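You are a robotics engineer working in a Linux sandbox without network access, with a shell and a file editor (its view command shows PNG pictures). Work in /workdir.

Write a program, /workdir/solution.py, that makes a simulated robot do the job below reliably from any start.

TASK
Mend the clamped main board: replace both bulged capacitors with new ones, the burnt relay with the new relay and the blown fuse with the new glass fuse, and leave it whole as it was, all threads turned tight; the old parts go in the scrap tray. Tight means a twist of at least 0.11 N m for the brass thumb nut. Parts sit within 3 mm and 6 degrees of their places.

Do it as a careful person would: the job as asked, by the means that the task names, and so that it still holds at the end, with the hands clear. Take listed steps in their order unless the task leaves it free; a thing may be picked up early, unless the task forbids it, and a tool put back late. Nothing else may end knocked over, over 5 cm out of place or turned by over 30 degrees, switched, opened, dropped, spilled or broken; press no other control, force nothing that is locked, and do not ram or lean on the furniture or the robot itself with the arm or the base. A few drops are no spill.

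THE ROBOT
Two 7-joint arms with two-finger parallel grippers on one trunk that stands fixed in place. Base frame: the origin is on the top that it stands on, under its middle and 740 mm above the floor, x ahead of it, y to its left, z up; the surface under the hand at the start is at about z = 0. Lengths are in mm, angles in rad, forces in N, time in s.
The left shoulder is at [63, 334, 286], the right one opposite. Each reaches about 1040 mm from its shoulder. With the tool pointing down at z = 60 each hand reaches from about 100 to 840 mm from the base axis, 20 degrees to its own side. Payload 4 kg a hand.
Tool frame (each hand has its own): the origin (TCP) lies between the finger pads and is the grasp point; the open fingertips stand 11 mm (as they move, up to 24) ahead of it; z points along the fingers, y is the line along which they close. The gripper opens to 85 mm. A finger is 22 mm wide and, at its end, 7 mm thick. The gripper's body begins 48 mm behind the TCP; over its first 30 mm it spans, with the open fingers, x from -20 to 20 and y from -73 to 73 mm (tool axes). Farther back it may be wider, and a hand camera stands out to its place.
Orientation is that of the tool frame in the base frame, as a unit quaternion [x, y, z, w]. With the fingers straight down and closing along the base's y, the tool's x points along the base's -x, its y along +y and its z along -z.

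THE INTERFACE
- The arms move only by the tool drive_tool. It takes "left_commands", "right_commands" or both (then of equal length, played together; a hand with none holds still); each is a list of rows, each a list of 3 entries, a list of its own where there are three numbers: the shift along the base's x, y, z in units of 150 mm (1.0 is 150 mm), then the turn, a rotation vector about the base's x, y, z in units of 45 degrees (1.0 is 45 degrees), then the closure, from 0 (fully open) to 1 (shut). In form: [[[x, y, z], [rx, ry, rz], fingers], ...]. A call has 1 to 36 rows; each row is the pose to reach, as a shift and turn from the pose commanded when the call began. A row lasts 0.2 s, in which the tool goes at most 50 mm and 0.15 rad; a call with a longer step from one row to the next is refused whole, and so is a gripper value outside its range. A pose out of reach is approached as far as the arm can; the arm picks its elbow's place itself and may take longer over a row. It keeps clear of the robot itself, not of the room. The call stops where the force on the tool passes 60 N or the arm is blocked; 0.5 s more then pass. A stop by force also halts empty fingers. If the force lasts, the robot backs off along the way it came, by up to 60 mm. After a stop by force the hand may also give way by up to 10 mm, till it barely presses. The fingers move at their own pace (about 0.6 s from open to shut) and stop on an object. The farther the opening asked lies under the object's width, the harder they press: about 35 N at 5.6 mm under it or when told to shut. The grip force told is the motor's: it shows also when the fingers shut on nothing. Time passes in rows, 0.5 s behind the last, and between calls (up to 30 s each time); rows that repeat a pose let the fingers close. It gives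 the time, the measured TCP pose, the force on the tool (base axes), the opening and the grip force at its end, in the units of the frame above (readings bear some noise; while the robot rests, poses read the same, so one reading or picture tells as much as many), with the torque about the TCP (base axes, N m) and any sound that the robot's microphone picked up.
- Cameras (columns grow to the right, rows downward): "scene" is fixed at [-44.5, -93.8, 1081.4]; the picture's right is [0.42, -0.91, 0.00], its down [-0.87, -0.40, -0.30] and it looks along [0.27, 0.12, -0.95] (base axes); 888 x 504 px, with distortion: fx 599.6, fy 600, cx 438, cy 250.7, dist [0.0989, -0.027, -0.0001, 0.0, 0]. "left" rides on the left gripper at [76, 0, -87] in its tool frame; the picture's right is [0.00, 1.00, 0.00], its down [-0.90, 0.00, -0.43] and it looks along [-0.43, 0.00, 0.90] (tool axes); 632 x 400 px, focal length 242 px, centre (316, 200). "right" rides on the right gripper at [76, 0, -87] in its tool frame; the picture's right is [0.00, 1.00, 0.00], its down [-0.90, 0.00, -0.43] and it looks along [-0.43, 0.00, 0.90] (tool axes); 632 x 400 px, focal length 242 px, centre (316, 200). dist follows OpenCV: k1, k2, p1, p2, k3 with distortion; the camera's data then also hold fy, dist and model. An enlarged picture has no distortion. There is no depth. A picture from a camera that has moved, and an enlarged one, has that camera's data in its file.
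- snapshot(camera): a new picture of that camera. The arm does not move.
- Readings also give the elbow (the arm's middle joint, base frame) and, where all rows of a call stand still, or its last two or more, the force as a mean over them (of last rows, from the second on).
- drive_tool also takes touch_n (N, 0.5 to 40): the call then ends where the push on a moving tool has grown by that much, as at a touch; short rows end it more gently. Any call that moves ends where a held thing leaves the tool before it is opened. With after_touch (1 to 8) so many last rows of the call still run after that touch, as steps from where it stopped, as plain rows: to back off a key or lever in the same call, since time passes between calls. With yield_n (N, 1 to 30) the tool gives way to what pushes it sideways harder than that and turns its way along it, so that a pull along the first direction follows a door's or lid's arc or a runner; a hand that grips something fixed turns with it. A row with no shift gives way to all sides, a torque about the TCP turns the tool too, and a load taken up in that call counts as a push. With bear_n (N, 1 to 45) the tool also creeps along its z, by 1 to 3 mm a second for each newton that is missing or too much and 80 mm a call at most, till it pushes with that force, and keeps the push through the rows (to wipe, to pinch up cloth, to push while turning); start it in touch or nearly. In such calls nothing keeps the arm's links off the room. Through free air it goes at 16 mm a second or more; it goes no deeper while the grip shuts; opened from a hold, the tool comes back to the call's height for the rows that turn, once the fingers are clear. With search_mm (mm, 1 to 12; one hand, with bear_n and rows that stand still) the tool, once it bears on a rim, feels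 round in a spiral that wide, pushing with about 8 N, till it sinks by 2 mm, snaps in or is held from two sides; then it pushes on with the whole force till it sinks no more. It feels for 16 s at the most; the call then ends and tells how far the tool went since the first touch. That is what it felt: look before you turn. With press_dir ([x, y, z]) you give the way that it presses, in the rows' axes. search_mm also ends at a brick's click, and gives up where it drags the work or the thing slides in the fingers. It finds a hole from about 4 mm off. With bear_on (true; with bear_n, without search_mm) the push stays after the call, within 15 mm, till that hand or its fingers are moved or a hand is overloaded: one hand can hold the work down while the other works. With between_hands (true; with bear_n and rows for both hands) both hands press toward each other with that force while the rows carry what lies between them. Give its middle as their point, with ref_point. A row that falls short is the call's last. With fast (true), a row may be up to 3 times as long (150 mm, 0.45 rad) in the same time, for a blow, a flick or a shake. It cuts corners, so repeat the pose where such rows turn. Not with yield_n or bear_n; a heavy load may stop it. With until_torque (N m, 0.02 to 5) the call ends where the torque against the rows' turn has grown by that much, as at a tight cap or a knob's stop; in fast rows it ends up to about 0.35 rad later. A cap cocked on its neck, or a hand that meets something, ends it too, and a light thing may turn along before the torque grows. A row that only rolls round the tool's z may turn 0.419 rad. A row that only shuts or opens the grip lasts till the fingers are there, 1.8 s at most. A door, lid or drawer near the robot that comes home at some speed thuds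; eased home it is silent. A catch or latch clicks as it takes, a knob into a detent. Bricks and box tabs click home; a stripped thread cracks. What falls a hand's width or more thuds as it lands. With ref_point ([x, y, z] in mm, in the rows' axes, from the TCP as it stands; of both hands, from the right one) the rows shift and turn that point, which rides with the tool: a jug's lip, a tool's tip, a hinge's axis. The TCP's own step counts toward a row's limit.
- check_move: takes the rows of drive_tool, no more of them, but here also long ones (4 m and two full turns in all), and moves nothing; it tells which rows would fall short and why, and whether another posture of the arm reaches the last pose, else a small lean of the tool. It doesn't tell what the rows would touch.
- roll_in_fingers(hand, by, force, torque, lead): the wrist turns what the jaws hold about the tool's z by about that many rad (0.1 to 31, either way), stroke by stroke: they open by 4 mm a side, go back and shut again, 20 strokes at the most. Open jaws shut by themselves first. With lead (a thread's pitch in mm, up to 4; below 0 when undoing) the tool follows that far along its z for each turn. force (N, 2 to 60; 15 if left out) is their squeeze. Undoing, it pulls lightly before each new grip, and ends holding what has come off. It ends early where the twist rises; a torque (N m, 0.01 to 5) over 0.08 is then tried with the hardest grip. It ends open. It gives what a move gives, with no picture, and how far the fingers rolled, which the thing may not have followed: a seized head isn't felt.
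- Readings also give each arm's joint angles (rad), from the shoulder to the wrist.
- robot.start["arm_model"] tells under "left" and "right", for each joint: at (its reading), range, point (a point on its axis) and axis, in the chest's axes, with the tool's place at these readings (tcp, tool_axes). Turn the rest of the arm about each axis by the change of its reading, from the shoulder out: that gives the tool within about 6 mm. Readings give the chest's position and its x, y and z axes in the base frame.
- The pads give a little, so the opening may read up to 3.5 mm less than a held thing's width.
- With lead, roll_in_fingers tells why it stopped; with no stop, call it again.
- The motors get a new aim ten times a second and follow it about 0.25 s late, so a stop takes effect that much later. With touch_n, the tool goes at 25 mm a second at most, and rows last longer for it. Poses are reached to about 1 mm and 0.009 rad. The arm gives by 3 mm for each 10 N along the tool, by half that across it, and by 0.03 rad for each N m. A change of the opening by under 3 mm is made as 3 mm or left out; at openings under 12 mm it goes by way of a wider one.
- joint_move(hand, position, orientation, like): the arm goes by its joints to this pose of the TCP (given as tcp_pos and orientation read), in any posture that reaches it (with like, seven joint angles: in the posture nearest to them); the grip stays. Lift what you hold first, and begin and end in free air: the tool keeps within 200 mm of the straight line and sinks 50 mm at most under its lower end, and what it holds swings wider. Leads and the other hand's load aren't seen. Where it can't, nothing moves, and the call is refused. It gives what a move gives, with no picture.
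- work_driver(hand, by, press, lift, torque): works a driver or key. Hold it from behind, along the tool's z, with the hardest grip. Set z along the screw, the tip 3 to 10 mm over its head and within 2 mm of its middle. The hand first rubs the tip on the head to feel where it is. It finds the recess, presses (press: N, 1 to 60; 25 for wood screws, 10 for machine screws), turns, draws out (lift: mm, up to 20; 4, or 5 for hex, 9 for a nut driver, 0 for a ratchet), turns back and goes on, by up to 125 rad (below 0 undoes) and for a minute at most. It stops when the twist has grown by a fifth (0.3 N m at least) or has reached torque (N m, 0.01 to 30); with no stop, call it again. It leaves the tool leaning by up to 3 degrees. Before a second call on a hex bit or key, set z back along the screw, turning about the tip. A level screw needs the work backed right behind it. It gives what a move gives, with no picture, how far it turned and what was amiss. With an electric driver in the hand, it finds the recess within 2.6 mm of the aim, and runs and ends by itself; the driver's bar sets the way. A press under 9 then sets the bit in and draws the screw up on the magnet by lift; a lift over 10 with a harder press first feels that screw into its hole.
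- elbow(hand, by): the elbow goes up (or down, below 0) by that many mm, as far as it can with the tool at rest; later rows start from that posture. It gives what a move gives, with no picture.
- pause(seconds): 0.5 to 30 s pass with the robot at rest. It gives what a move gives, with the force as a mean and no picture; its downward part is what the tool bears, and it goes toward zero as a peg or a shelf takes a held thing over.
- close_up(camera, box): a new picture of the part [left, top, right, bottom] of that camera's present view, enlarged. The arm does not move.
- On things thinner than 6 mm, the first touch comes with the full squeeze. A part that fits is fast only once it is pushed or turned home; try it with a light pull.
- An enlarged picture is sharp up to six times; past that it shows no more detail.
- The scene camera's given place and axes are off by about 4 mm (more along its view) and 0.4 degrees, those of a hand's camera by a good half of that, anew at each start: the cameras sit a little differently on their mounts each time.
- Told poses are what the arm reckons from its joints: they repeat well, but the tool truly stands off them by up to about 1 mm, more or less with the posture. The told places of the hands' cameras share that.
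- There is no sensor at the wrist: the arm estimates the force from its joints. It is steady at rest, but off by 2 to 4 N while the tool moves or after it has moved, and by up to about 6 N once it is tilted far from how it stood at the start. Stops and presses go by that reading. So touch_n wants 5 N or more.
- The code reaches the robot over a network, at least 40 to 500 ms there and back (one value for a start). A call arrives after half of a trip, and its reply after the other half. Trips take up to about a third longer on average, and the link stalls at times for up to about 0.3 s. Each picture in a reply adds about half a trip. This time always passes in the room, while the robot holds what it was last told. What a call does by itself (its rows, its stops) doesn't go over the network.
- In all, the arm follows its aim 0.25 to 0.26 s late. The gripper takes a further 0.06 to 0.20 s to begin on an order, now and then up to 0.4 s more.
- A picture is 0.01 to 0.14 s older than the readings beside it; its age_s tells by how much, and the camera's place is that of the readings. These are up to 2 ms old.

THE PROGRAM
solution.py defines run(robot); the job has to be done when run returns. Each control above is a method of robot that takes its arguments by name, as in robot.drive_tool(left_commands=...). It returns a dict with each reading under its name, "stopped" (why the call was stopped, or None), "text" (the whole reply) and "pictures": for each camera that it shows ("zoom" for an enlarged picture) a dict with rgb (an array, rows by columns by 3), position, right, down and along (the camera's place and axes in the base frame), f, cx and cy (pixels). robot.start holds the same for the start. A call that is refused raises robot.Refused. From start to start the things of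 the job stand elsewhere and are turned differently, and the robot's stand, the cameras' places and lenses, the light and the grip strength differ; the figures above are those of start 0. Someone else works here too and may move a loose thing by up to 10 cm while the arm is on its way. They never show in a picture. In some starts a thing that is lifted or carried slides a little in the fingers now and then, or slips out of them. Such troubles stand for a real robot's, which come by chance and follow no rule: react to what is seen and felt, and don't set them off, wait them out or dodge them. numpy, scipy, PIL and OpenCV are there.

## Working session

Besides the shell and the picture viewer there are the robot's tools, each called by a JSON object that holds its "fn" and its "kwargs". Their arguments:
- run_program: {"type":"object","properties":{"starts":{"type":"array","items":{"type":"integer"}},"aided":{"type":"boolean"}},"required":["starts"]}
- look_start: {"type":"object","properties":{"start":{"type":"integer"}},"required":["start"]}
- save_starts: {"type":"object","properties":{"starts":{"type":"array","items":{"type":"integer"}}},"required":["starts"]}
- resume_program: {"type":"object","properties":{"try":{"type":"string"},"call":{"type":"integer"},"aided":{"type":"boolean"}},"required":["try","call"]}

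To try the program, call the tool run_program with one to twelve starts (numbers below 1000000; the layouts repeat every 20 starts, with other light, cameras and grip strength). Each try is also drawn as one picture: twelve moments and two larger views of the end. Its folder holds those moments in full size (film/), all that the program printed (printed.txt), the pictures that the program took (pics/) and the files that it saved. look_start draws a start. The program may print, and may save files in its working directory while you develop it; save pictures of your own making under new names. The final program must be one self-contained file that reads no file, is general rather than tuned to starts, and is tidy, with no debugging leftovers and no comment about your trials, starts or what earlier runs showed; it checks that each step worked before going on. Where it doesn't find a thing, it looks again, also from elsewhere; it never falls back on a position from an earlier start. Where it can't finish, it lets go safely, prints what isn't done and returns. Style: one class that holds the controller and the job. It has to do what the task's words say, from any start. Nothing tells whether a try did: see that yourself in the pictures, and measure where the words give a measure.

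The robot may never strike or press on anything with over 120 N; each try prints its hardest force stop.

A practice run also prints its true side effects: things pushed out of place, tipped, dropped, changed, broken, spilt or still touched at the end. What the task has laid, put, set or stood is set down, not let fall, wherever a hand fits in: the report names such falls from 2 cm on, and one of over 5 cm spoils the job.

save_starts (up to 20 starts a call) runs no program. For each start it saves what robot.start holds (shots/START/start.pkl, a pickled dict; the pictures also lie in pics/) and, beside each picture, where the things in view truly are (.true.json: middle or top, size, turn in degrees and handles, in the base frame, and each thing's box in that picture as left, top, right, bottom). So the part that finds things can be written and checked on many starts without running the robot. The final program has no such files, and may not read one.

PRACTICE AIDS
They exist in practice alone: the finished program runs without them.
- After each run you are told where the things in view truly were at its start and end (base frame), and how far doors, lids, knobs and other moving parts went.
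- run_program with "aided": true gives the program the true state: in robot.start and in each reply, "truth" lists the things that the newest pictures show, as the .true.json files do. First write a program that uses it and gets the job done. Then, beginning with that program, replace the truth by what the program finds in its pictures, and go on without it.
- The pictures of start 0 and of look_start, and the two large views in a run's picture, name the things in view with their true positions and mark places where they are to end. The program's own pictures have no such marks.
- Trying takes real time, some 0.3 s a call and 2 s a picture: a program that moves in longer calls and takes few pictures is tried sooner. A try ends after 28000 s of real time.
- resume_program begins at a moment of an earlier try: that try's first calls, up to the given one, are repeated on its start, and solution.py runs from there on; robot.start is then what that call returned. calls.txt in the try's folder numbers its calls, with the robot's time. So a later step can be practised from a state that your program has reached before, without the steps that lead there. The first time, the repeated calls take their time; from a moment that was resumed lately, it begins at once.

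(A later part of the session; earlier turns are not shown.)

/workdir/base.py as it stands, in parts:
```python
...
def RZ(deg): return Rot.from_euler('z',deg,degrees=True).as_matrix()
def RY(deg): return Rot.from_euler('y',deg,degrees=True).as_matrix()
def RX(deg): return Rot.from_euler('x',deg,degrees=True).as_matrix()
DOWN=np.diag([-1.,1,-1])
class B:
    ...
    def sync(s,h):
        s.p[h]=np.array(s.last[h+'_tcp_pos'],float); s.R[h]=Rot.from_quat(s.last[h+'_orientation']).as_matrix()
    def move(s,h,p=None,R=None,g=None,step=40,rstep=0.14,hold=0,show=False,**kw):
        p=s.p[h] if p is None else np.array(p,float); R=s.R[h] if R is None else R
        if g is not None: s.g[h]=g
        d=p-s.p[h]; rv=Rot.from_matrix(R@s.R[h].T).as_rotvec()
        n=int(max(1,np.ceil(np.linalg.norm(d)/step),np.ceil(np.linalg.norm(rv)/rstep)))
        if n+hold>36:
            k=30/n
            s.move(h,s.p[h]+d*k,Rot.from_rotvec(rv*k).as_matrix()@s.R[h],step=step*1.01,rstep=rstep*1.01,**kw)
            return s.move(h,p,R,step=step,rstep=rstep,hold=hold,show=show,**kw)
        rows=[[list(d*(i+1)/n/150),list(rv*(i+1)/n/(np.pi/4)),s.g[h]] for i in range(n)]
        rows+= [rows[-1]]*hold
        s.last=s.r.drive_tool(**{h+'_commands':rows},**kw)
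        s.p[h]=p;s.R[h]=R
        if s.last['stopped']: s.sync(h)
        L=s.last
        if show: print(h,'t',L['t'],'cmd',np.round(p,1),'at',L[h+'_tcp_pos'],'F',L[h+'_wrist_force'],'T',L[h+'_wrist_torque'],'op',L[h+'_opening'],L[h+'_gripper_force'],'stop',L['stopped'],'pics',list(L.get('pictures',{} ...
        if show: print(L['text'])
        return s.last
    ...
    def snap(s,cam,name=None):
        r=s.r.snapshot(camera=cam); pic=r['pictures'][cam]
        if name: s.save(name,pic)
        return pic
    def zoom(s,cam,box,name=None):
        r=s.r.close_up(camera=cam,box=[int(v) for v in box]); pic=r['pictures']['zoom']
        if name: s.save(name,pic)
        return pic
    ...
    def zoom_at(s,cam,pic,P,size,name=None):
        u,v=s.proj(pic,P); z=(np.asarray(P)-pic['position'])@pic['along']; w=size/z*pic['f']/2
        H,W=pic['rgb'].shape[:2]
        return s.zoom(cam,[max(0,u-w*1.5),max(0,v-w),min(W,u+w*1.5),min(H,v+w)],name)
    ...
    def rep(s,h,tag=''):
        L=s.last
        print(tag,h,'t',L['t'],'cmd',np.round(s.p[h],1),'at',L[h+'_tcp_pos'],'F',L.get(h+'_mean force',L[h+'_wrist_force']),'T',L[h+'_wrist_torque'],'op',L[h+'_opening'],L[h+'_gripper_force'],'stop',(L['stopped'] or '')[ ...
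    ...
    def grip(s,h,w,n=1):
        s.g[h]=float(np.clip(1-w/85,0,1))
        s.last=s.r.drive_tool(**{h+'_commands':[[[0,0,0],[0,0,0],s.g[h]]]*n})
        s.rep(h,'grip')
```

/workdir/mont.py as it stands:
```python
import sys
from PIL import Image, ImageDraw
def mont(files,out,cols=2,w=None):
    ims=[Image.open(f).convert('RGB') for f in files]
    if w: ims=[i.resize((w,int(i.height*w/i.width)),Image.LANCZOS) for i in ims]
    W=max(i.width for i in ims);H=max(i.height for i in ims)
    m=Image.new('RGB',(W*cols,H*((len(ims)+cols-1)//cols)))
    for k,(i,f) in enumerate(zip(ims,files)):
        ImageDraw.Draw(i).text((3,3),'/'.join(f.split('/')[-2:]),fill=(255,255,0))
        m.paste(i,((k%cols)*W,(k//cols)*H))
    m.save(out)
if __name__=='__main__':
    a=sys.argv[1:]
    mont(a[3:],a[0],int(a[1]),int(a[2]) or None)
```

{"fn": "resume_program", "kwargs": {"try": "005_start0", "call": 132}}

```text
start 0: the program ran to its end; ended at 331 s after 42 calls; force stops 0; side effects: mb old cap2 is still touched; picture: runs/006_start0/film.png
truly, at the start (base frame, mm): shield cover middle [240.0, 30.0, 60.0], turned -90.0 degrees; filter capacitor middle [309.0, -311.0, 11.0], turned 36.0 degrees; filter capacitor middle [134.0, -269.0, 11.0], turned 42.0 degrees; relay middle [196.0, -131.0, 7.0], turned 106.0 degrees; glass fuse middle [194.0, -230.0, 31.0], turned -90.0 degrees; brass thumb nut middle [240.0, 119.0, 90.0], turned -90.0 degrees; brass thumb nut middle [240.0, -59.0, 90.0], turned -90.0 degrees; blown fuse middle [191.0, 30.0, 46.0], turned -90.0 degrees; scrap top [370.0, 280.0, 4.0], turned -90.0 degrees; main board leaflet middle [516.0, -33.0, 133.0], turned -98.0 degrees; lock ring middle [430.0, 465.0, 6.0], turned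 -90.0 degrees; television leaflet middle [578.0, 630.0, 133.0], turned -90.0 degrees; magnet sleeve middle [430.0, 540.0, 15.0], turned -90.0 degrees; scrap tray middle [370.0, 280.0, 14.0], turned -90.0 degrees; six-pole ring middle [285.0, 470.0, 21.0], turned -90.0 degrees; button board middle [361.0, 580.0, 28.0], turned -90.0 degrees
truly, at the end (base frame, mm): shield cover middle [350.0, -420.0, 24.0], turned -90.0 degrees; filter capacitor middle [240.0, 48.0, 52.0], turned -90.0 degrees; filter capacitor middle [134.0, -269.0, 11.0], turned 42.0 degrees; relay middle [196.0, -131.0, 7.0], turned 106.0 degrees; glass fuse middle [194.0, -230.0, 31.0], turned -90.0 degrees; bulged capacitor middle [240.0, 84.0, 52.0], turned -90.0 degrees; bulged capacitor middle [240.0, 13.0, 67.0], turned -79.0 degrees; burnt relay middle [240.0, -24.0, 45.0], turned -90.0 degrees; blown fuse middle [191.0, 30.0, 46.0], turned -90.0 degrees; scrap top [370.0, 280.0, 4.0], turned -90.0 degrees; main board leaflet middle [516.0, -31.0, 133.0], turned -98.0 degrees; scrap tray middle [370.0, 280.0, 14.0], turned -90.0 degrees; lock ring middle [430.0, 465.0, 6.0], turned -90.0 degrees; television leaflet middle [578.0, 630.0, 133.0], turned -90.0 degrees; magnet sleeve middle [430.0, 540.0, 15.0], turned -90.0 degrees; six-pole ring middle [285.0, 470.0, 21.0], turned -90.0 degrees
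239.7, 13.5, 83.8] F [-0.66, -0.61, 2.58] T [-0.04, 0.04, 0.12] op 22.0 34.9 stop  []
push right t 306.9 cmd [240.   13.4  80. ] at [240.1, 13.5, 82.9] F [-1.31, -1.99, 6.58] T [-0.05, 0.05, 0.1] op 22.0 34.9 stop  []
out right t 308.4 cmd [240.   13.4  92. ] at [239.8, 13.4, 91.6] F [-0.6, 1.6, -1.7] T [-0.17, 0.0, -0.05] op 22.0 34.6 stop  []
== try 0 2.1 0
 right t 309.4 cmd [240.   14.1  88. ] at [239.7, 13.4, 87.9] F [-0.2, 1.8, -1.4] T [-0.42, 0.09, -0.02] op 22.0 34.5 stop  []
push right t 311.0 cmd [240.   14.1  83. ] at [240.0, 13.5, 83.8] F [-1.19, 0.54, 1.14] T [-0.27, -0.21, -0.05] op 22.0 34.6 stop  []
push right t 312.4 cmd [240.   14.1  80. ] at [240.1, 13.7, 82.7] F [-1.61, -0.34, 5.44] T [-0.35, -0.12, -0.11] op 22.0 34.7 stop  []
out right t 313.8 cmd [240.   14.1  92. ] at [240.3, 14.6, 92.2] F [-2.0, 1.0, -1.1] T [-0.13, -0.31, 0.09] op 22.0 34.9 stop  []
== try 1.2 0 0
 right t 314.9 cmd [241.2  12.   88. ] at [241.3, 11.6, 88.2] F [-1.7, 1.3, -0.6] T [-0.25, -0.07, -0.05] op 22.0 34.6 stop  []
push right t 316.5 cmd [241.2  12.   83. ] at [241.3, 11.9, 83.9] F [-2.03, 1.0, 2.78] T [-0.34, -0.18, 0.0] op 22.0 34.8 stop  []
push right t 317.9 cmd [241.2  12.   80. ] at [241.3, 11.9, 83.9] F [-2.93, -0.45, 9.64] T [-0.41, -0.22, 0.02] op 22.0 35.3 stop  []
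out right t 319.3 cmd [241.2  12.   92. ] at [241.0, 12.6, 92.5] F [-2.1, 0.9, -1.9] T [-0.09, -0.25, -0.1] op 22.0 35.0 stop  []
== try 0 0 8
 right t 320.5 cmd [240.  12.  88.] at [240.0, 11.7, 88.0] F [-2.4, 1.2, 0.0] T [-0.19, -0.32, 0.05] op 22.0 34.8 stop  []
push right t 322.1 cmd [240.  12.  83.] at [240.2, 12.8, 85.1] F [-1.7, 3.18, 3.07] T [0.13, -0.24, 0.01] op 22.0 34.9 stop  []
push right t 323.6 cmd [240.  12.  80.] at [240.4, 12.4, 84.0] F [-2.52, 0.41, 9.47] T [-0.35, -0.14, -0.02] op 22.0 34.8 stop  []
out right t 325.0 cmd [240.  12.  92.] at [240.0, 12.1, 92.0] F [-1.1, 2.5, -1.4] T [-0.53, -0.06, -0.12] op 22.0 34.9 stop  []
== try 0 0 16
 right t 326.0 cmd [240.  12.  88.] at [240.3, 12.2, 88.1] F [-1.0, 2.9, -0.5] T [-0.56, -0.06, -0.09] op 22.0 34.5 stop  []
push right t 327.6 cmd [240.  12.  83.] at [240.0, 12.3, 83.7] F [-1.69, 2.74, 0.67] T [-0.39, -0.19, 0.05] op 22.0 35.0 stop  []
push right t 329.0 cmd [240.  12.  80.] at [240.1, 12.3, 83.3] F [-2.22, 1.36, 7.37] T [-0.48, -0.22, -0.02] op 22.0 34.3 stop  []
out right t 330.5 cmd [240.  12.  92.] at [239.8, 11.9, 92.3] F [-1.0, 2.5, -0.9] T [-0.39, -0.22, -0.05] op 22.0 34.4 stop  []
real 90.94199132919312
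```

```bash
cd /workdir; R=runs/006_start0; head -26 $R/printed.txt | cut -c1-170;  python3 mont.py v/b.png 2 0 $R/{a0,a1,a2,a3}.png
```

```text
 right t 281.6 cmd [240.  12.  78.] at [239.9, 11.2, 78.1] F [0.11, 2.45, -0.29] T [-0.4, 0.15, 0.02] op 34.5 0.0 stop  []
grip right t 283.3 cmd [240.  12.  78.] at [240.1, 11.3, 78.3] F [0.55, 2.34, 0.12] T [-0.3, 0.1, 0.02] op 22.0 34.8 stop  []
pull right t 284.7 cmd [240.   12.   80.5] at [240.0, 11.5, 78.3] F [2.41, 1.45, -5.14] T [-0.37, -0.04, 0.03] op 22.0 34.6 stop  []
pull right t 285.9 cmd [240.  12.  83.] at [239.9, 11.2, 80.6] F [0.77, 2.26, -8.76] T [-0.34, -0.07, 0.01] op 22.0 34.8 stop  []
pull right t 287.2 cmd [240.   12.   85.5] at [240.0, 11.4, 85.5] F [-1.06, 0.1, -0.91] T [-0.26, -0.08, -0.13] op 22.0 34.8 stop  ['heard: pop']
pull right t 288.4 cmd [240.  12.  88.] at [239.9, 12.1, 87.9] F [-1.08, 1.46, -1.42] T [-0.27, -0.18, -0.03] op 22.0 34.9 stop  []
pull right t 289.6 cmd [240.   12.   90.5] at [239.7, 11.8, 90.4] F [-1.52, 1.6, -1.04] T [-0.18, -0.21, 0.0] op 22.0 34.3 stop  []
pull right t 290.8 cmd [240.  12.  93.] at [240.0, 11.7, 93.0] F [-1.28, 2.32, -0.68] T [-0.32, -0.08, -0.17] op 22.0 34.8 stop  []
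real 26.77594494819641
== try 0 0 0
 right t 293.0 cmd [240.  12.  88.] at [239.9, 11.2, 87.7] F [0.9, 0.6, 0.5] T [-0.26, 0.1, 0.05] op 22.0 34.4 stop  []
push right t 294.6 cmd [240.  12.  83.] at [240.3, 11.7, 83.9] F [1.06, -1.24, 3.25] T [-0.21, 0.14, -0.09] op 22.0 34.7 stop  []
push right t 296.0 cmd [240.  12.  80.] at [240.3, 11.6, 83.0] F [0.94, -2.39, 7.5] T [-0.22, 0.26, 0.01] op 22.0 35.0 stop  []
out right t 297.5 cmd [240.  12.  92.] at [239.9, 12.0, 92.1] F [1.3, 1.1, -1.5] T [-0.24, 0.24, 0.01] op 22.0 35.5 stop  []
== try 0 0.7 0
 right t 298.5 cmd [240.   12.7  88. ] at [240.0, 11.8, 87.9] F [0.6, 0.9, 0.2] T [-0.11, 0.12, 0.13] op 22.0 34.3 stop  []
push right t 300.1 cmd [240.   12.7  83. ] at [240.0, 12.5, 84.0] F [-0.31, -0.13, 3.04] T [-0.12, 0.15, 0.04] op 22.0 34.9 stop  []
push right t 301.5 cmd [240.   12.7  80. ] at [240.5, 12.5, 82.9] F [-1.1, -0.99, 7.6] T [-0.15, 0.14, 0.01] op 22.0 34.7 stop  []
out right t 302.9 cmd [240.   12.7  92. ] at [240.2, 12.7, 92.5] F [0.0, -0.7, -1.7] T [0.08, 0.02, 0.01] op 22.0 34.8 stop  []
== try 0 1.4 0
 right t 303.9 cmd [240.   13.4  88. ] at [239.4, 13.4, 87.7] F [0.2, 0.4, -1.0] T [-0.04, 0.17, 0.09] op 22.0 34.6 stop  []
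push right t 305.5 cmd [240.   13.4  83. ] at [239.7, 13.5, 83.8] F [-0.66, -0.61, 2.58] T [-0.04, 0.04, 0.12] op 22.0 34.9 stop  []
push right t 306.9 cmd [240.   13.4  80. ] at [240.1, 13.5, 82.9] F [-1.31, -1.99, 6.58] T [-0.05, 0.05, 0.1] op 22.0 34.9 stop  []
out right t 308.4 cmd [240.   13.4  92. ] at [239.8, 13.4, 91.6] F [-0.6, 1.6, -1.7] T [-0.17, 0.0, -0.05] op 22.0 34.6 stop  []
== try 0 2.1 0
 right t 309.4 cmd [240.   14.1  88. ] at [239.7, 13.4, 87.9] F [-0.2, 1.8, -1.4] T [-0.42, 0.09, -0.02] op 22.0 34.5 stop  []
```

View /workdir/v/b.png

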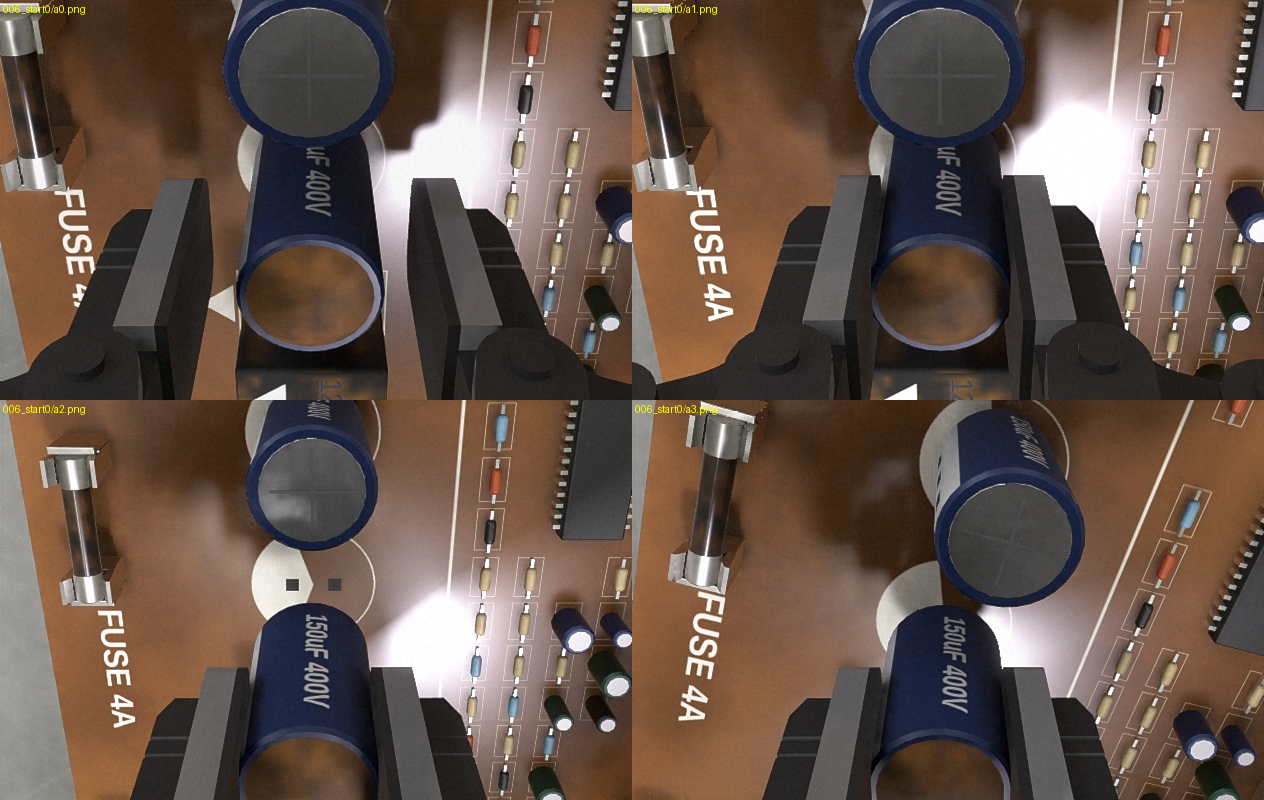

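```bash
cd /workdir && head -14 runs/006_start0/calls.txt | tr '\n' ';'; cat > e5.py <<'E'
import time
def run(robot):
    b=B(robot)
    h='right'
    Y=RZ(-90)@DOWN
    t0=time.time()
    b.move(h,[240,12,110],Y,g=1-34/85)
    b.move(h,[240,12,78],step=15,hold=2); b.rep(h)
    b.grip(h,0,3)
    b.move(h,[240,12,92],step=3); b.rep(h,'out')
    def push(dx,dy,dyaw):
        print('== try',dx,dy,dyaw)
        b.move(h,[240+dx,12+dy,88],RZ(dyaw)@Y,hold=1); b.rep(h)
        for z in (80,77,74,71):
            b.move(h,[240+dx,12+dy,z],hold=2,step=2); b.rep(h,'push')
            if b.last[h+'_tcp_pos'][2]<79.3: break
        b.move(h,[240+dx,12+dy,92],step=3); b.rep(h,'out')
    for a in [(0,0,0),(0,1.2,0),(0,2.2,0),(1.2,0,0),(2.2,0,0),(0,0,8),(0,0,-16)]: push(*a)
    for dx,dy in [(2.5,2.),(-1.5,3)]:
        print('== search',dx,dy)
        b.move(h,[240+dx,12+dy,86],Y,hold=1); b.rep(h)
        b.last=robot.drive_tool(right_commands=[[[0,0,0],[0,0,0],1.0]]*3,bear_n=22,search_mm=4); b.sync(h); b.rep(h,'search'); print(b.last['stopped']); print(b.last['text'].split('chest axes')[1])
        b.move(h,b.p[h]+[0,0,14],step=3); b.rep(h,'out')
    b.zoom(h,[216,140,416,270],'a3')
    print('real',time.time()-t0)
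E
cat base.py e5.py > solution.py
```

```text
1 2.2 s drive_tool;2 3.2 s drive_tool;3 7.4 s drive_tool;4 8.4 s drive_tool;5 13.2 s drive_tool;6 14.6 s drive_tool;7 16.2 s drive_tool;8 17.9 s drive_tool;9 21.5 s drive_tool;10 22.7 s drive_tool;11 27.5 s drive_tool;12 28.9 s drive_tool;13 30.5 s drive_tool;14 32.2 s drive_tool;
```

{"fn": "resume_program", "kwargs": {"try": "005_start0", "call": 132}}

```text
start 0: the program ran to its end; ended at 383 s after 49 calls; force stops 0; side effects: mb old cap2 is still touched; picture: runs/007_start0/film.png
truly, at the start (base frame, mm): shield cover middle [240.0, 30.0, 60.0], turned -90.0 degrees; filter capacitor middle [309.0, -311.0, 11.0], turned 36.0 degrees; filter capacitor middle [134.0, -269.0, 11.0], turned 42.0 degrees; relay middle [196.0, -131.0, 7.0], turned 106.0 degrees; glass fuse middle [194.0, -230.0, 31.0], turned -90.0 degrees; brass thumb nut middle [240.0, 119.0, 90.0], turned -90.0 degrees; brass thumb nut middle [240.0, -59.0, 90.0], turned -90.0 degrees; blown fuse middle [191.0, 30.0, 46.0], turned -90.0 degrees; scrap top [370.0, 280.0, 4.0], turned -90.0 degrees; main board leaflet middle [516.0, -33.0, 133.0], turned -98.0 degrees; lock ring middle [430.0, 465.0, 6.0], turned -90.0 degrees; television leaflet middle [578.0, 630.0, 133.0], turned -90.0 degrees; magnet sleeve middle [430.0, 540.0, 15.0], turned -90.0 degrees; scrap tray middle [370.0, 280.0, 14.0], turned -90.0 degrees; six-pole ring middle [285.0, 470.0, 21.0], turned -90.0 degrees; button board middle [361.0, 580.0, 28.0], turned -90.0 degrees
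truly, at the end (base frame, mm): shield cover middle [350.0, -420.0, 24.0], turned -90.0 degrees; filter capacitor middle [241.0, 49.0, 53.0], turned -90.0 degrees; filter capacitor middle [134.0, -269.0, 11.0], turned 42.0 degrees; relay middle [196.0, -131.0, 7.0], turned 106.0 degrees; glass fuse middle [194.0, -230.0, 31.0], turned -90.0 degrees; bulged capacitor middle [240.0, 84.0, 52.0], turned -90.0 degrees; bulged capacitor middle [236.0, 11.0, 66.0], turned -91.0 degrees; burnt relay middle [240.0, -24.0, 45.0], turned -90.0 degrees; blown fuse middle [191.0, 30.0, 46.0], turned -90.0 degrees; scrap top [370.0, 280.0, 4.0], turned -90.0 degrees; main board leaflet middle [516.0, -31.0, 133.0], turned -98.0 degrees; scrap tray middle [370.0, 280.0, 14.0], turned -90.0 degrees; lock ring middle [430.0, 465.0, 6.0], turned -90.0 degrees; television leaflet middle [578.0, 630.0, 133.0], turned -90.0 degrees; magnet sleeve middle [430.0, 540.0, 15.0], turned -90.0 degrees; six-pole ring middle [285.0, 470.0, 21.0], turned -90.0 degrees
9, 15.1, 79.5] F [-4.84, 2.67, 18.11] T [-0.43, -0.12, -0.13] op 22.0 34.2 stop  []
out right t 327.0 cmd [242.2  12.   92. ] at [241.8, 11.7, 91.8] F [-1.7, 1.3, -0.9] T [-0.24, -0.22, -0.06] op 22.0 35.1 stop  []
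== try 0 0 8
 right t 328.0 cmd [240.  12.  88.] at [239.5, 12.0, 88.1] F [0.0, 0.3, 0.2] T [0.12, 0.02, -0.03] op 22.0 34.7 stop  []
push right t 329.8 cmd [240.  12.  80.] at [239.7, 11.8, 79.9] F [-0.63, -0.52, -0.57] T [0.1, -0.05, -0.09] op 22.0 34.9 stop  []
push right t 331.2 cmd [240.  12.  77.] at [240.0, 12.2, 79.4] F [-1.69, -1.47, 5.1] T [-0.02, -0.2, -0.1] op 22.0 34.9 stop  []
push right t 332.6 cmd [240.  12.  74.] at [240.1, 12.3, 79.3] F [-2.56, -2.75, 12.14] T [-0.15, -0.18, -0.11] op 22.0 35.0 stop  []
push right t 334.1 cmd [240.  12.  71.] at [239.8, 13.6, 78.5] F [-4.02, -1.91, 17.41] T [-0.11, -0.1, 0.03] op 22.0 35.0 stop  []
out right t 336.1 cmd [240.  12.  92.] at [240.2, 11.9, 92.2] F [-1.5, 1.0, -1.4] T [-0.15, -0.13, 0.02] op 22.0 34.9 stop  []
== try 0 0 -16
 right t 337.5 cmd [240.  12.  88.] at [239.6, 11.4, 87.8] F [-0.6, 2.0, -0.2] T [-0.18, 0.01, -0.1] op 22.0 34.5 stop  []
push right t 339.3 cmd [240.  12.  80.] at [239.8, 12.0, 80.0] F [-1.46, 1.93, -0.65] T [-0.28, -0.14, 0.01] op 22.0 35.1 stop  []
push right t 340.7 cmd [240.  12.  77.] at [240.0, 12.0, 78.7] F [-1.24, 1.06, 2.17] T [-0.31, -0.15, 0.0] op 22.0 34.7 stop  []
out right t 342.4 cmd [240.  12.  92.] at [239.6, 11.8, 91.9] F [-0.7, 1.2, -0.2] T [-0.16, -0.03, -0.02] op 22.0 34.8 stop  []
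== search 2.5 2.0
 right t 343.6 cmd [242.5  14.   86. ] at [242.5, 14.2, 86.1] F [-2.4, 1.6, -1.7] T [-0.26, -0.35, 0.06] op 22.0 34.8 stop  []
search right t 361.2 cmd [244.   16.   78.2] at [244.0, 16.0, 78.2] F [-1.61, 0.98, 7.13] T [-0.33, 0.06, -0.06] op 22.0 35.1 stop  []
None
: [[1.0, 0.0, 0.0001], [0.0, 1.0, 0.0], [-0.0001, 0.0, 1.0]]
out right t 362.8 cmd [244.   16.   92.2] at [242.4, 14.3, 89.5] F [-1.7, 0.2, -0.5] T [-0.13, -0.07, 0.07] op 22.0 34.8 stop  []
== search -1.5 3
 right t 363.8 cmd [238.5  15.   86. ] at [237.1, 13.1, 83.3] F [-1.0, -0.6, -0.4] T [0.02, -0.06, 0.04] op 22.0 35.0 stop  []
search right t 381.2 cmd [236.4  13.7  78.3] at [236.4, 13.7, 78.3] F [-1.22, 0.0, 7.52] T [-0.28, 0.03, 0.12] op 22.0 34.8 stop  []
None
: [[1.0, 0.0, 0.0001], [0.0, 1.0, 0.0], [-0.0001, 0.0, 1.0]]
out right t 382.8 cmd [236.4  13.7  92.3] at [235.9, 13.9, 89.1] F [-0.9, 1.9, -2.9] T [-0.32, -0.07, -0.09] op 22.0 35.0 stop  []
real 164.16227173805237
```

```bash
cd /workdir; R=runs/007_start0; cat $R/printed.txt | cut -c1-250 | sed 's/right t //; s/T \[.*op/op/'
```

```text
 281.7 cmd [240.  12.  78.] at [239.7, 11.7, 77.4] F [0.22, 2.54, -0.42] op  []
grip 283.1 cmd [240.  12.  78.] at [239.7, 11.6, 78.7] F [0.51, 2.04, -0.02] op  []
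out 284.7 cmd [240.  12.  92.] at [239.8, 11.8, 91.9] F [1.1, 3.3, -1.1] op']
== try 0 0 0
 285.7 cmd [240.  12.  88.] at [239.8, 11.8, 88.4] F [-0.4, 2.7, -0.8] op  []
push 287.5 cmd [240.  12.  80.] at [240.4, 11.8, 83.5] F [-2.28, 0.33, 7.55] op  []
push 288.9 cmd [240.  12.  77.] at [240.6, 11.9, 83.3] F [-3.02, -0.79, 13.38] op  []
push 290.4 cmd [240.  12.  74.] at [240.3, 11.6, 78.4] F [-2.42, 0.1, 10.82] op  ['heard: snap']
out 292.2 cmd [240.  12.  92.] at [240.0, 11.9, 92.0] F [-0.9, 3.0, -1.9] op']
== try 0 1.2 0
 293.2 cmd [240.   13.2  88. ] at [239.7, 12.7, 87.9] F [0.1, 2.3, -0.3] op  []
push 295.0 cmd [240.   13.2  80. ] at [240.1, 12.7, 83.1] F [-1.41, -0.29, 8.24] op  []
push 296.4 cmd [240.   13.2  77. ] at [240.3, 12.9, 81.3] F [-1.37, -1.46, 11.57] op  []
push 297.8 cmd [240.   13.2  74. ] at [240.4, 12.5, 78.6] F [-1.01, -1.06, 10.71] op  ['heard: snap']
out 299.6 cmd [240.   13.2  92. ] at [239.9, 13.4, 91.9] F [-1.8, 1.4, -2.0] op']
== try 0 2.2 0
 300.6 cmd [240.   14.2  88. ] at [239.7, 14.2, 87.8] F [-2.1, 1.5, -0.6] op  []
push 302.5 cmd [240.   14.2  80. ] at [239.7, 14.7, 84.1] F [-3.29, 0.2, 9.52] op  []
push 303.9 cmd [240.   14.2  77. ] at [239.7, 14.8, 84.1] F [-4.03, -1.24, 16.45] op  []
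push 305.3 cmd [240.   14.2  74. ] at [239.7, 15.9, 84.0] F [-5.12, -1.81, 22.63] op  []
push 306.7 cmd [240.   14.2  71. ] at [239.9, 17.6, 82.9] F [-5.69, -0.29, 25.62] op  []
out 308.8 cmd [240.   14.2  92. ] at [239.7, 13.6, 92.4] F [-0.4, 2.1, -0.6] op  []
== try 1.2 0 0
 309.8 cmd [241.2  12.   88. ] at [241.0, 11.7, 88.3] F [-0.1, 2.5, -0.3] op  []
push 311.6 cmd [241.2  12.   80. ] at [241.4, 12.3, 82.6] F [-1.54, 1.45, 5.77] op  []
push 313.0 cmd [241.2  12.   77. ] at [241.4, 12.4, 82.6] F [-2.39, 0.02, 12.77] op  []
push 314.4 cmd [241.2  12.   74. ] at [241.3, 13.3, 82.4] F [-2.87, 1.18, 18.4] op  []
push 315.9 cmd [241.2  12.   71. ] at [241.2, 15.4, 81.3] F [-3.68, 3.1, 22.54] op  []
out 317.9 cmd [241.2  12.   92. ] at [241.1, 11.6, 91.9] F [-1.3, 2.6, 0.0] op  []
== try 2.2 0 0
 318.9 cmd [242.2  12.   88. ] at [241.7, 12.0, 88.1] F [-0.6, 2.4, -0.1] op  []
push 320.7 cmd [242.2  12.   80. ] at [241.8, 11.8, 81.0] F [-1.28, 0.85, 3.24] op  []
push 322.1 cmd [242.2  12.   77. ] at [241.8, 11.9, 81.0] F [-1.87, -0.07, 10.03] op  []
push 323.6 cmd [242.2  12.   74. ] at [241.8, 13.1, 80.9] F [-3.04, 0.42, 15.4] op  []
push 325.0 cmd [242.2  12.   71. ] at [241.9, 15.1, 79.5] F [-4.84, 2.67, 18.11] op  []
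out 327.0 cmd [242.2  12.   92. ] at [241.8, 11.7, 91.8] F [-1.7, 1.3, -0.9] op  []
== try 0 0 8
 328.0 cmd [240.  12.  88.] at [239.5, 12.0, 88.1] F [0.0, 0.3, 0.2] op  []
push 329.8 cmd [240.  12.  80.] at [239.7, 11.8, 79.9] F [-0.63, -0.52, -0.57] op  []
push 331.2 cmd [240.  12.  77.] at [240.0, 12.2, 79.4] F [-1.69, -1.47, 5.1] op  []
push 332.6 cmd [240.  12.  74.] at [240.1, 12.3, 79.3] F [-2.56, -2.75, 12.14] op  []
push 334.1 cmd [240.  12.  71.] at [239.8, 13.6, 78.5] F [-4.02, -1.91, 17.41] op  []
out 336.1 cmd [240.  12.  92.] at [240.2, 11.9, 92.2] F [-1.5, 1.0, -1.4] op  []
== try 0 0 -16
 337.5 cmd [240.  12.  88.] at [239.6, 11.4, 87.8] F [-0.6, 2.0, -0.2] op  []
push 339.3 cmd [240.  12.  80.] at [239.8, 12.0, 80.0] F [-1.46, 1.93, -0.65] op  []
push 340.7 cmd [240.  12.  77.] at [240.0, 12.0, 78.7] F [-1.24, 1.06, 2.17] op  []
out 342.4 cmd [240.  12.  92.] at [239.6, 11.8, 91.9] F [-0.7, 1.2, -0.2] op  []
== search 2.5 2.0
 343.6 cmd [242.5  14.   86. ] at [242.5, 14.2, 86.1] F [-2.4, 1.6, -1.7] op  []
search 361.2 cmd [244.   16.   78.2] at [244.0, 16.0, 78.2] F [-1.61, 0.98, 7.13] op  []
None
: [[1.0, 0.0, 0.0001], [0.0, 1.0, 0.0], [-0.0001, 0.0, 1.0]]
out 362.8 cmd [244.   16.   92.2] at [242.4, 14.3, 89.5] F [-1.7, 0.2, -0.5] op  []
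== search -1.5 3
 363.8 cmd [238.5  15.   86. ] at [237.1, 13.1, 83.3] F [-1.0, -0.6, -0.4] op  []
search 381.2 cmd [236.4  13.7  78.3] at [236.4, 13.7, 78.3] F [-1.22, 0.0, 7.52] op  []
None
: [[1.0, 0.0, 0.0001], [0.0, 1.0, 0.0], [-0.0001, 0.0, 1.0]]
out 382.8 cmd [236.4  13.7  92.3] at [235.9, 13.9, 89.1] F [-0.9, 1.9, -2.9] op  []
real 164.16227173805237
```

```bash
cd /workdir
sed -i "s/\[l for l in L\['text'\].split('\\\\n') if 'sound' in l or 'heard' in l\])/*[l for l in L['text'].split('\\\\n') if 'heard' in l])/; s/,'T',L\[h+'_wrist_torque'\],'op'/,'Tz',L[h+'_wrist_torque'][2],'op'/" base.py
cat > e6.py <<'E'
import time
def run(robot):
    b=B(robot)
    h='right'
    Y=RZ(-90)@DOWN
    b.move(h,[191,-10,125],RX(45)@RZ(90)@DOWN,g=1-60/85); b.rep(h)
    pic=b.snap(h); b.zoom_at(h,pic,[191,30,46],35,'f_side')
    b.move(h,[215,30,115],RY(-30)@DOWN); b.rep(h)
    pic=b.snap(h); b.zoom_at(h,pic,[191,30,46],35,'f_front')
    b.move(h,[191,30,110],Y,g=1-24/85)
    b.move(h,[191,30,67],step=10,hold=2); b.rep(h)
    b.zoom(h,[256,190,376,266],'f0')
    b.grip(h,0,3)
    b.zoom(h,[256,190,376,266],'f1')
    for k in range(5):
        b.move(h,b.p[h]+[0,0,2.5],hold=2); b.rep(h,'pull')
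    b.move(h,[191,30,100])
    b.zoom(h,[246,160,386,250],'f2')
    print([t for t in b.last.get('truth',[]) if 'fuse' in t['name']])
    b.move(h,[191,30,78])
    for z in (73,70,67,64,61):
        b.move(h,[191,30,z],hold=2,step=2); b.rep(h,'push')
    b.move(h,[191,30,67],hold=2)
    b.grip(h,24)
    b.move(h,[191,30,100])
    b.zoom(h,[246,160,386,250],'f3')
    print([t for t in b.last.get('truth',[]) if 'fuse' in t['name']])
    b.move(h,[240,-24,110],Y,g=1-40/85)
    b.move(h,[240,-24,67],step=10,hold=2); b.rep(h)
    b.grip(h,0,3)
    for k in range(5):
        b.move(h,b.p[h]+[0,0,2.5],hold=2); b.rep(h,'pull')
    b.move(h,[240,-24,110])
    b.move(h,[240,-24,115],DOWN)
    b.zoom(h,[216,130,416,260],'r2')
    b.move(h,[240,-24,110],Y)
    b.move(h,[240,-24,77])
    for z in (73,70,67,64,61,58):
        b.move(h,[240,-24,z],hold=2,step=2); b.rep(h,'push')
E
cat base.py e6.py > solution.py
```

```text
(no output)
```

{"fn": "resume_program", "kwargs": {"try": "005_start0", "call": 132, "aided": true}}

```text
start 0: the program ran to its end; ended at 339 s after 47 calls; force stops 0; side effects: mb old relay is still touched; picture: runs/008_start0/film.png
truly, at the start (base frame, mm): shield cover middle [240.0, 30.0, 60.0], turned -90.0 degrees; filter capacitor middle [309.0, -311.0, 11.0], turned 36.0 degrees; filter capacitor middle [134.0, -269.0, 11.0], turned 42.0 degrees; relay middle [196.0, -131.0, 7.0], turned 106.0 degrees; glass fuse middle [194.0, -230.0, 31.0], turned -90.0 degrees; brass thumb nut middle [240.0, 119.0, 90.0], turned -90.0 degrees; brass thumb nut middle [240.0, -59.0, 90.0], turned -90.0 degrees; blown fuse middle [191.0, 30.0, 46.0], turned -90.0 degrees; scrap top [370.0, 280.0, 4.0], turned -90.0 degrees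; main board leaflet middle [516.0, -33.0, 133.0], turned -98.0 degrees; lock ring middle [430.0, 465.0, 6.0], turned -90.0 degrees; television leaflet middle [578.0, 630.0, 133.0], turned -90.0 degrees; magnet sleeve middle [430.0, 540.0, 15.0], turned -90.0 degrees; scrap tray middle [370.0, 280.0, 14.0], turned -90.0 degrees; six-pole ring middle [285.0, 470.0, 21.0], turned -90.0 degrees; button board middle [361.0, 580.0, 28.0], turned -90.0 degrees
truly, at the end (base frame, mm): shield cover middle [350.0, -420.0, 24.0], turned -90.0 degrees; filter capacitor middle [309.0, -311.0, 11.0], turned 36.0 degrees; filter capacitor middle [232.0, 49.0, 55.0], turned -91.0 degrees; relay middle [196.0, -131.0, 7.0], turned 106.0 degrees; glass fuse middle [194.0, -230.0, 31.0], turned -90.0 degrees; brass thumb nut middle [441.0, -299.0, 7.0], turned 48.0 degrees; brass thumb nut middle [401.0, -300.0, 7.0], turned 33.0 degrees; bulged capacitor middle [240.0, 84.0, 52.0], turned -90.0 degrees; bulged capacitor middle [240.0, 12.0, 52.0], turned -90.0 degrees; burnt relay middle [240.0, -24.0, 45.0], turned -90.0 degrees; blown fuse middle [191.0, 30.0, 46.0], turned -90.0 degrees; scrap top [370.0, 280.0, 4.0], turned -90.0 degrees; main board leaflet middle [516.0, -31.0, 133.0], turned -98.0 degrees; scrap tray middle [370.0, 280.0, 14.0], turned -90.0 degrees; lock ring middle [430.0, 465.0, 6.0], turned -90.0 degrees; television leaflet middle [578.0, 630.0, 133.0], turned -90.0 degrees
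'yaw': -90.0, 'tilt': 0, 'foot_top_z': [43.0, 49.0]}]
push right t 301.4 cmd [191.  30.  73.] at [189.4, 30.4, 73.8] F [-3.45, 2.08, 1.9] Tz -0.03 op 0.0 28.3 stop 
push right t 302.8 cmd [191.  30.  70.] at [189.6, 30.3, 73.4] F [-5.84, 1.05, 10.62] Tz -0.04 op 0.0 28.3 stop 
push right t 304.2 cmd [191.  30.  67.] at [189.7, 30.1, 73.3] F [-6.54, 0.01, 16.26] Tz -0.04 op 0.0 28.1 stop 
push right t 305.6 cmd [191.  30.  64.] at [189.8, 30.1, 73.0] F [-7.29, -1.44, 23.8] Tz -0.06 op 0.0 28.4 stop 
push right t 307.0 cmd [191.  30.  61.] at [189.9, 29.9, 72.7] F [-8.1, -3.01, 31.64] Tz -0.04 op 0.0 28.2 stop 
grip right t 310.1 cmd [191.  30.  67.] at [190.0, 29.8, 73.9] F [-1.14, 0.83, 1.2] Tz 0.14 op 24.1 0.0 stop 
[{'name': 'glass fuse', 'centre': [194.0, -230.0, 31.0], 'size': [32.0, 6.0, 6.0], 'yaw': -90.0, 'tilt': 11, 'foot_top_z': [27.0, 35.0]}, {'name': 'blown fuse', 'centre': [191.0, 30.0, 46.0], 'size': [32.0, 6.0, 6.0], 'yaw': -90.0, 'tilt': 0, 'foot_top_z': [43.0, 49.0]}]
 right t 315.0 cmd [240. -24.  67.] at [239.4, -24.0, 66.6] F [-1.94, 1.13, 0.24] Tz 0.0 op 40.0 0.1 stop 
grip right t 316.6 cmd [240. -24.  67.] at [239.8, -23.8, 66.6] F [0.27, 1.89, 0.73] Tz 0.13 op 28.1 34.6 stop 
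pull right t 317.8 cmd [240.  -24.   69.5] at [239.7, -23.8, 66.6] F [2.01, 3.4, -5.21] Tz 0.13 op 28.1 34.6 stop 
pull right t 319.1 cmd [240. -24.  72.] at [239.5, -23.8, 68.4] F [1.9, 3.35, -8.17] Tz -0.04 op 28.1 34.8 stop 
pull right t 320.3 cmd [240.  -24.   74.5] at [238.9, -23.7, 73.8] F [-0.65, 1.83, -0.47] Tz -0.08 op 28.1 35.2 stop  heard: pop
pull right t 321.5 cmd [240. -24.  77.] at [238.7, -23.7, 76.1] F [-0.66, 0.79, -1.55] Tz -0.07 op 28.1 34.4 stop 
pull right t 322.7 cmd [240.  -24.   79.5] at [238.9, -24.0, 78.6] F [-0.67, 1.18, -1.73] Tz -0.01 op 28.1 34.8 stop 
push right t 332.3 cmd [240. -24.  73.] at [239.3, -23.5, 72.9] F [-2.73, 1.2, 1.81] Tz 0.03 op 28.1 35.3 stop 
push right t 333.8 cmd [240. -24.  70.] at [239.5, -23.9, 71.8] F [-2.92, 0.42, 6.77] Tz 0.06 op 28.1 34.5 stop 
push right t 335.2 cmd [240. -24.  67.] at [240.0, -23.7, 70.4] F [-2.42, 0.33, 9.31] Tz 0.02 op 28.1 34.3 stop 
push right t 336.6 cmd [240. -24.  64.] at [240.3, -23.6, 69.0] F [-3.48, -0.23, 14.1] Tz 0.03 op 28.1 35.1 stop 
push right t 338.0 cmd [240. -24.  61.] at [240.2, -23.7, 66.6] F [-4.1, -0.89, 15.09] Tz 0.01 op 28.1 34.6 stop  heard: snap
push right t 339.4 cmd [240. -24.  58.] at [240.2, -23.7, 66.6] F [-5.31, -2.29, 23.8] Tz 0.01 op 28.1 35.4 stop
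```

```bash
cd /workdir; R=runs/008_start0; cat $R/printed.txt | cut -c1-330 | sed 's/right t //' | head -24; python3 mont.py v/b.png 3 0 $R/{f_side,f_front,f0,f1,f2,f3,r2}.png
```

```text
 280.0 cmd [191. -10. 125.] at [221.8, 3.3, 138.9] F [-0.2, 1.6, -0.9] Tz 0.09 op 60.3 0.1 stop 
 283.9 cmd [215.  30. 115.] at [244.6, 40.0, 130.5] F [-2.6, 1.1, 0.9] Tz -0.01 op 60.3 0.0 stop 
 289.7 cmd [191.  30.  67.] at [220.0, 39.7, 84.8] F [-1.17, -0.95, 7.96] Tz 0.03 op 26.1 5.0 stop 
grip 291.3 cmd [191.  30.  67.] at [220.0, 39.5, 84.8] F [-2.12, -1.14, 8.32] Tz 0.04 op 26.1 22.3 stop 
pull 292.6 cmd [219.5  39.9  84.6] at [219.5, 39.9, 84.6] F [-0.34, 0.07, 0.4] Tz -0.04 op 26.1 22.3 stop stopped in row 3 (right hand): the held thing left the tool;
pull 293.8 cmd [219.5  39.9  87.1] at [219.4, 39.7, 87.0] F [-0.63, 1.12, -0.29] Tz -0.03 op 26.1 21.5 stop 
pull 295.0 cmd [219.5  39.9  89.6] at [219.5, 39.6, 90.0] F [-0.74, 0.5, -0.12] Tz 0.05 op 26.1 22.5 stop 
pull 296.2 cmd [219.5  39.9  92.1] at [219.5, 39.7, 91.8] F [-1.32, 0.29, -1.32] Tz -0.02 op 26.1 21.7 stop 
pull 297.4 cmd [219.5  39.9  94.6] at [219.4, 39.7, 94.7] F [-1.61, 0.18, -0.61] Tz -0.09 op 26.1 22.6 stop 
[{'name': 'glass fuse', 'centre': [194.0, -230.0, 31.0], 'size': [32.0, 6.0, 6.0], 'yaw': -90.0, 'tilt': 11, 'foot_top_z': [27.0, 35.0]}, {'name': 'blown fuse', 'centre': [191.0, 30.0, 46.0], 'size': [32.0, 6.0, 6.0], 'yaw': -90.0, 'tilt': 0, 'foot_top_z': [43.0, 49.0]}]
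push 301.4 cmd [191.  30.  73.] at [189.4, 30.4, 73.8] F [-3.45, 2.08, 1.9] Tz -0.03 op 0.0 28.3 stop 
push 302.8 cmd [191.  30.  70.] at [189.6, 30.3, 73.4] F [-5.84, 1.05, 10.62] Tz -0.04 op 0.0 28.3 stop 
push 304.2 cmd [191.  30.  67.] at [189.7, 30.1, 73.3] F [-6.54, 0.01, 16.26] Tz -0.04 op 0.0 28.1 stop 
push 305.6 cmd [191.  30.  64.] at [189.8, 30.1, 73.0] F [-7.29, -1.44, 23.8] Tz -0.06 op 0.0 28.4 stop 
push 307.0 cmd [191.  30.  61.] at [189.9, 29.9, 72.7] F [-8.1, -3.01, 31.64] Tz -0.04 op 0.0 28.2 stop 
grip 310.1 cmd [191.  30.  67.] at [190.0, 29.8, 73.9] F [-1.14, 0.83, 1.2] Tz 0.14 op 24.1 0.0 stop 
[{'name': 'glass fuse', 'centre': [194.0, -230.0, 31.0], 'size': [32.0, 6.0, 6.0], 'yaw': -90.0, 'tilt': 11, 'foot_top_z': [27.0, 35.0]}, {'name': 'blown fuse', 'centre': [191.0, 30.0, 46.0], 'size': [32.0, 6.0, 6.0], 'yaw': -90.0, 'tilt': 0, 'foot_top_z': [43.0, 49.0]}]
 315.0 cmd [240. -24.  67.] at [239.4, -24.0, 66.6] F [-1.94, 1.13, 0.24] Tz 0.0 op 40.0 0.1 stop 
grip 316.6 cmd [240. -24.  67.] at [239.8, -23.8, 66.6] F [0.27, 1.89, 0.73] Tz 0.13 op 28.1 34.6 stop 
pull 317.8 cmd [240.  -24.   69.5] at [239.7, -23.8, 66.6] F [2.01, 3.4, -5.21] Tz 0.13 op 28.1 34.6 stop 
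pull 319.1 cmd [240. -24.  72.] at [239.5, -23.8, 68.4] F [1.9, 3.35, -8.17] Tz -0.04 op 28.1 34.8 stop 
pull 320.3 cmd [240.  -24.   74.5] at [238.9, -23.7, 73.8] F [-0.65, 1.83, -0.47] Tz -0.08 op 28.1 35.2 stop  heard: pop
pull 321.5 cmd [240. -24.  77.] at [238.7, -23.7, 76.1] F [-0.66, 0.79, -1.55] Tz -0.07 op 28.1 34.4 stop 
pull 322.7 cmd [240.  -24.   79.5] at [238.9, -24.0, 78.6] F [-0.67, 1.18, -1.73] Tz -0.01 op 28.1 34.8 stop 
```

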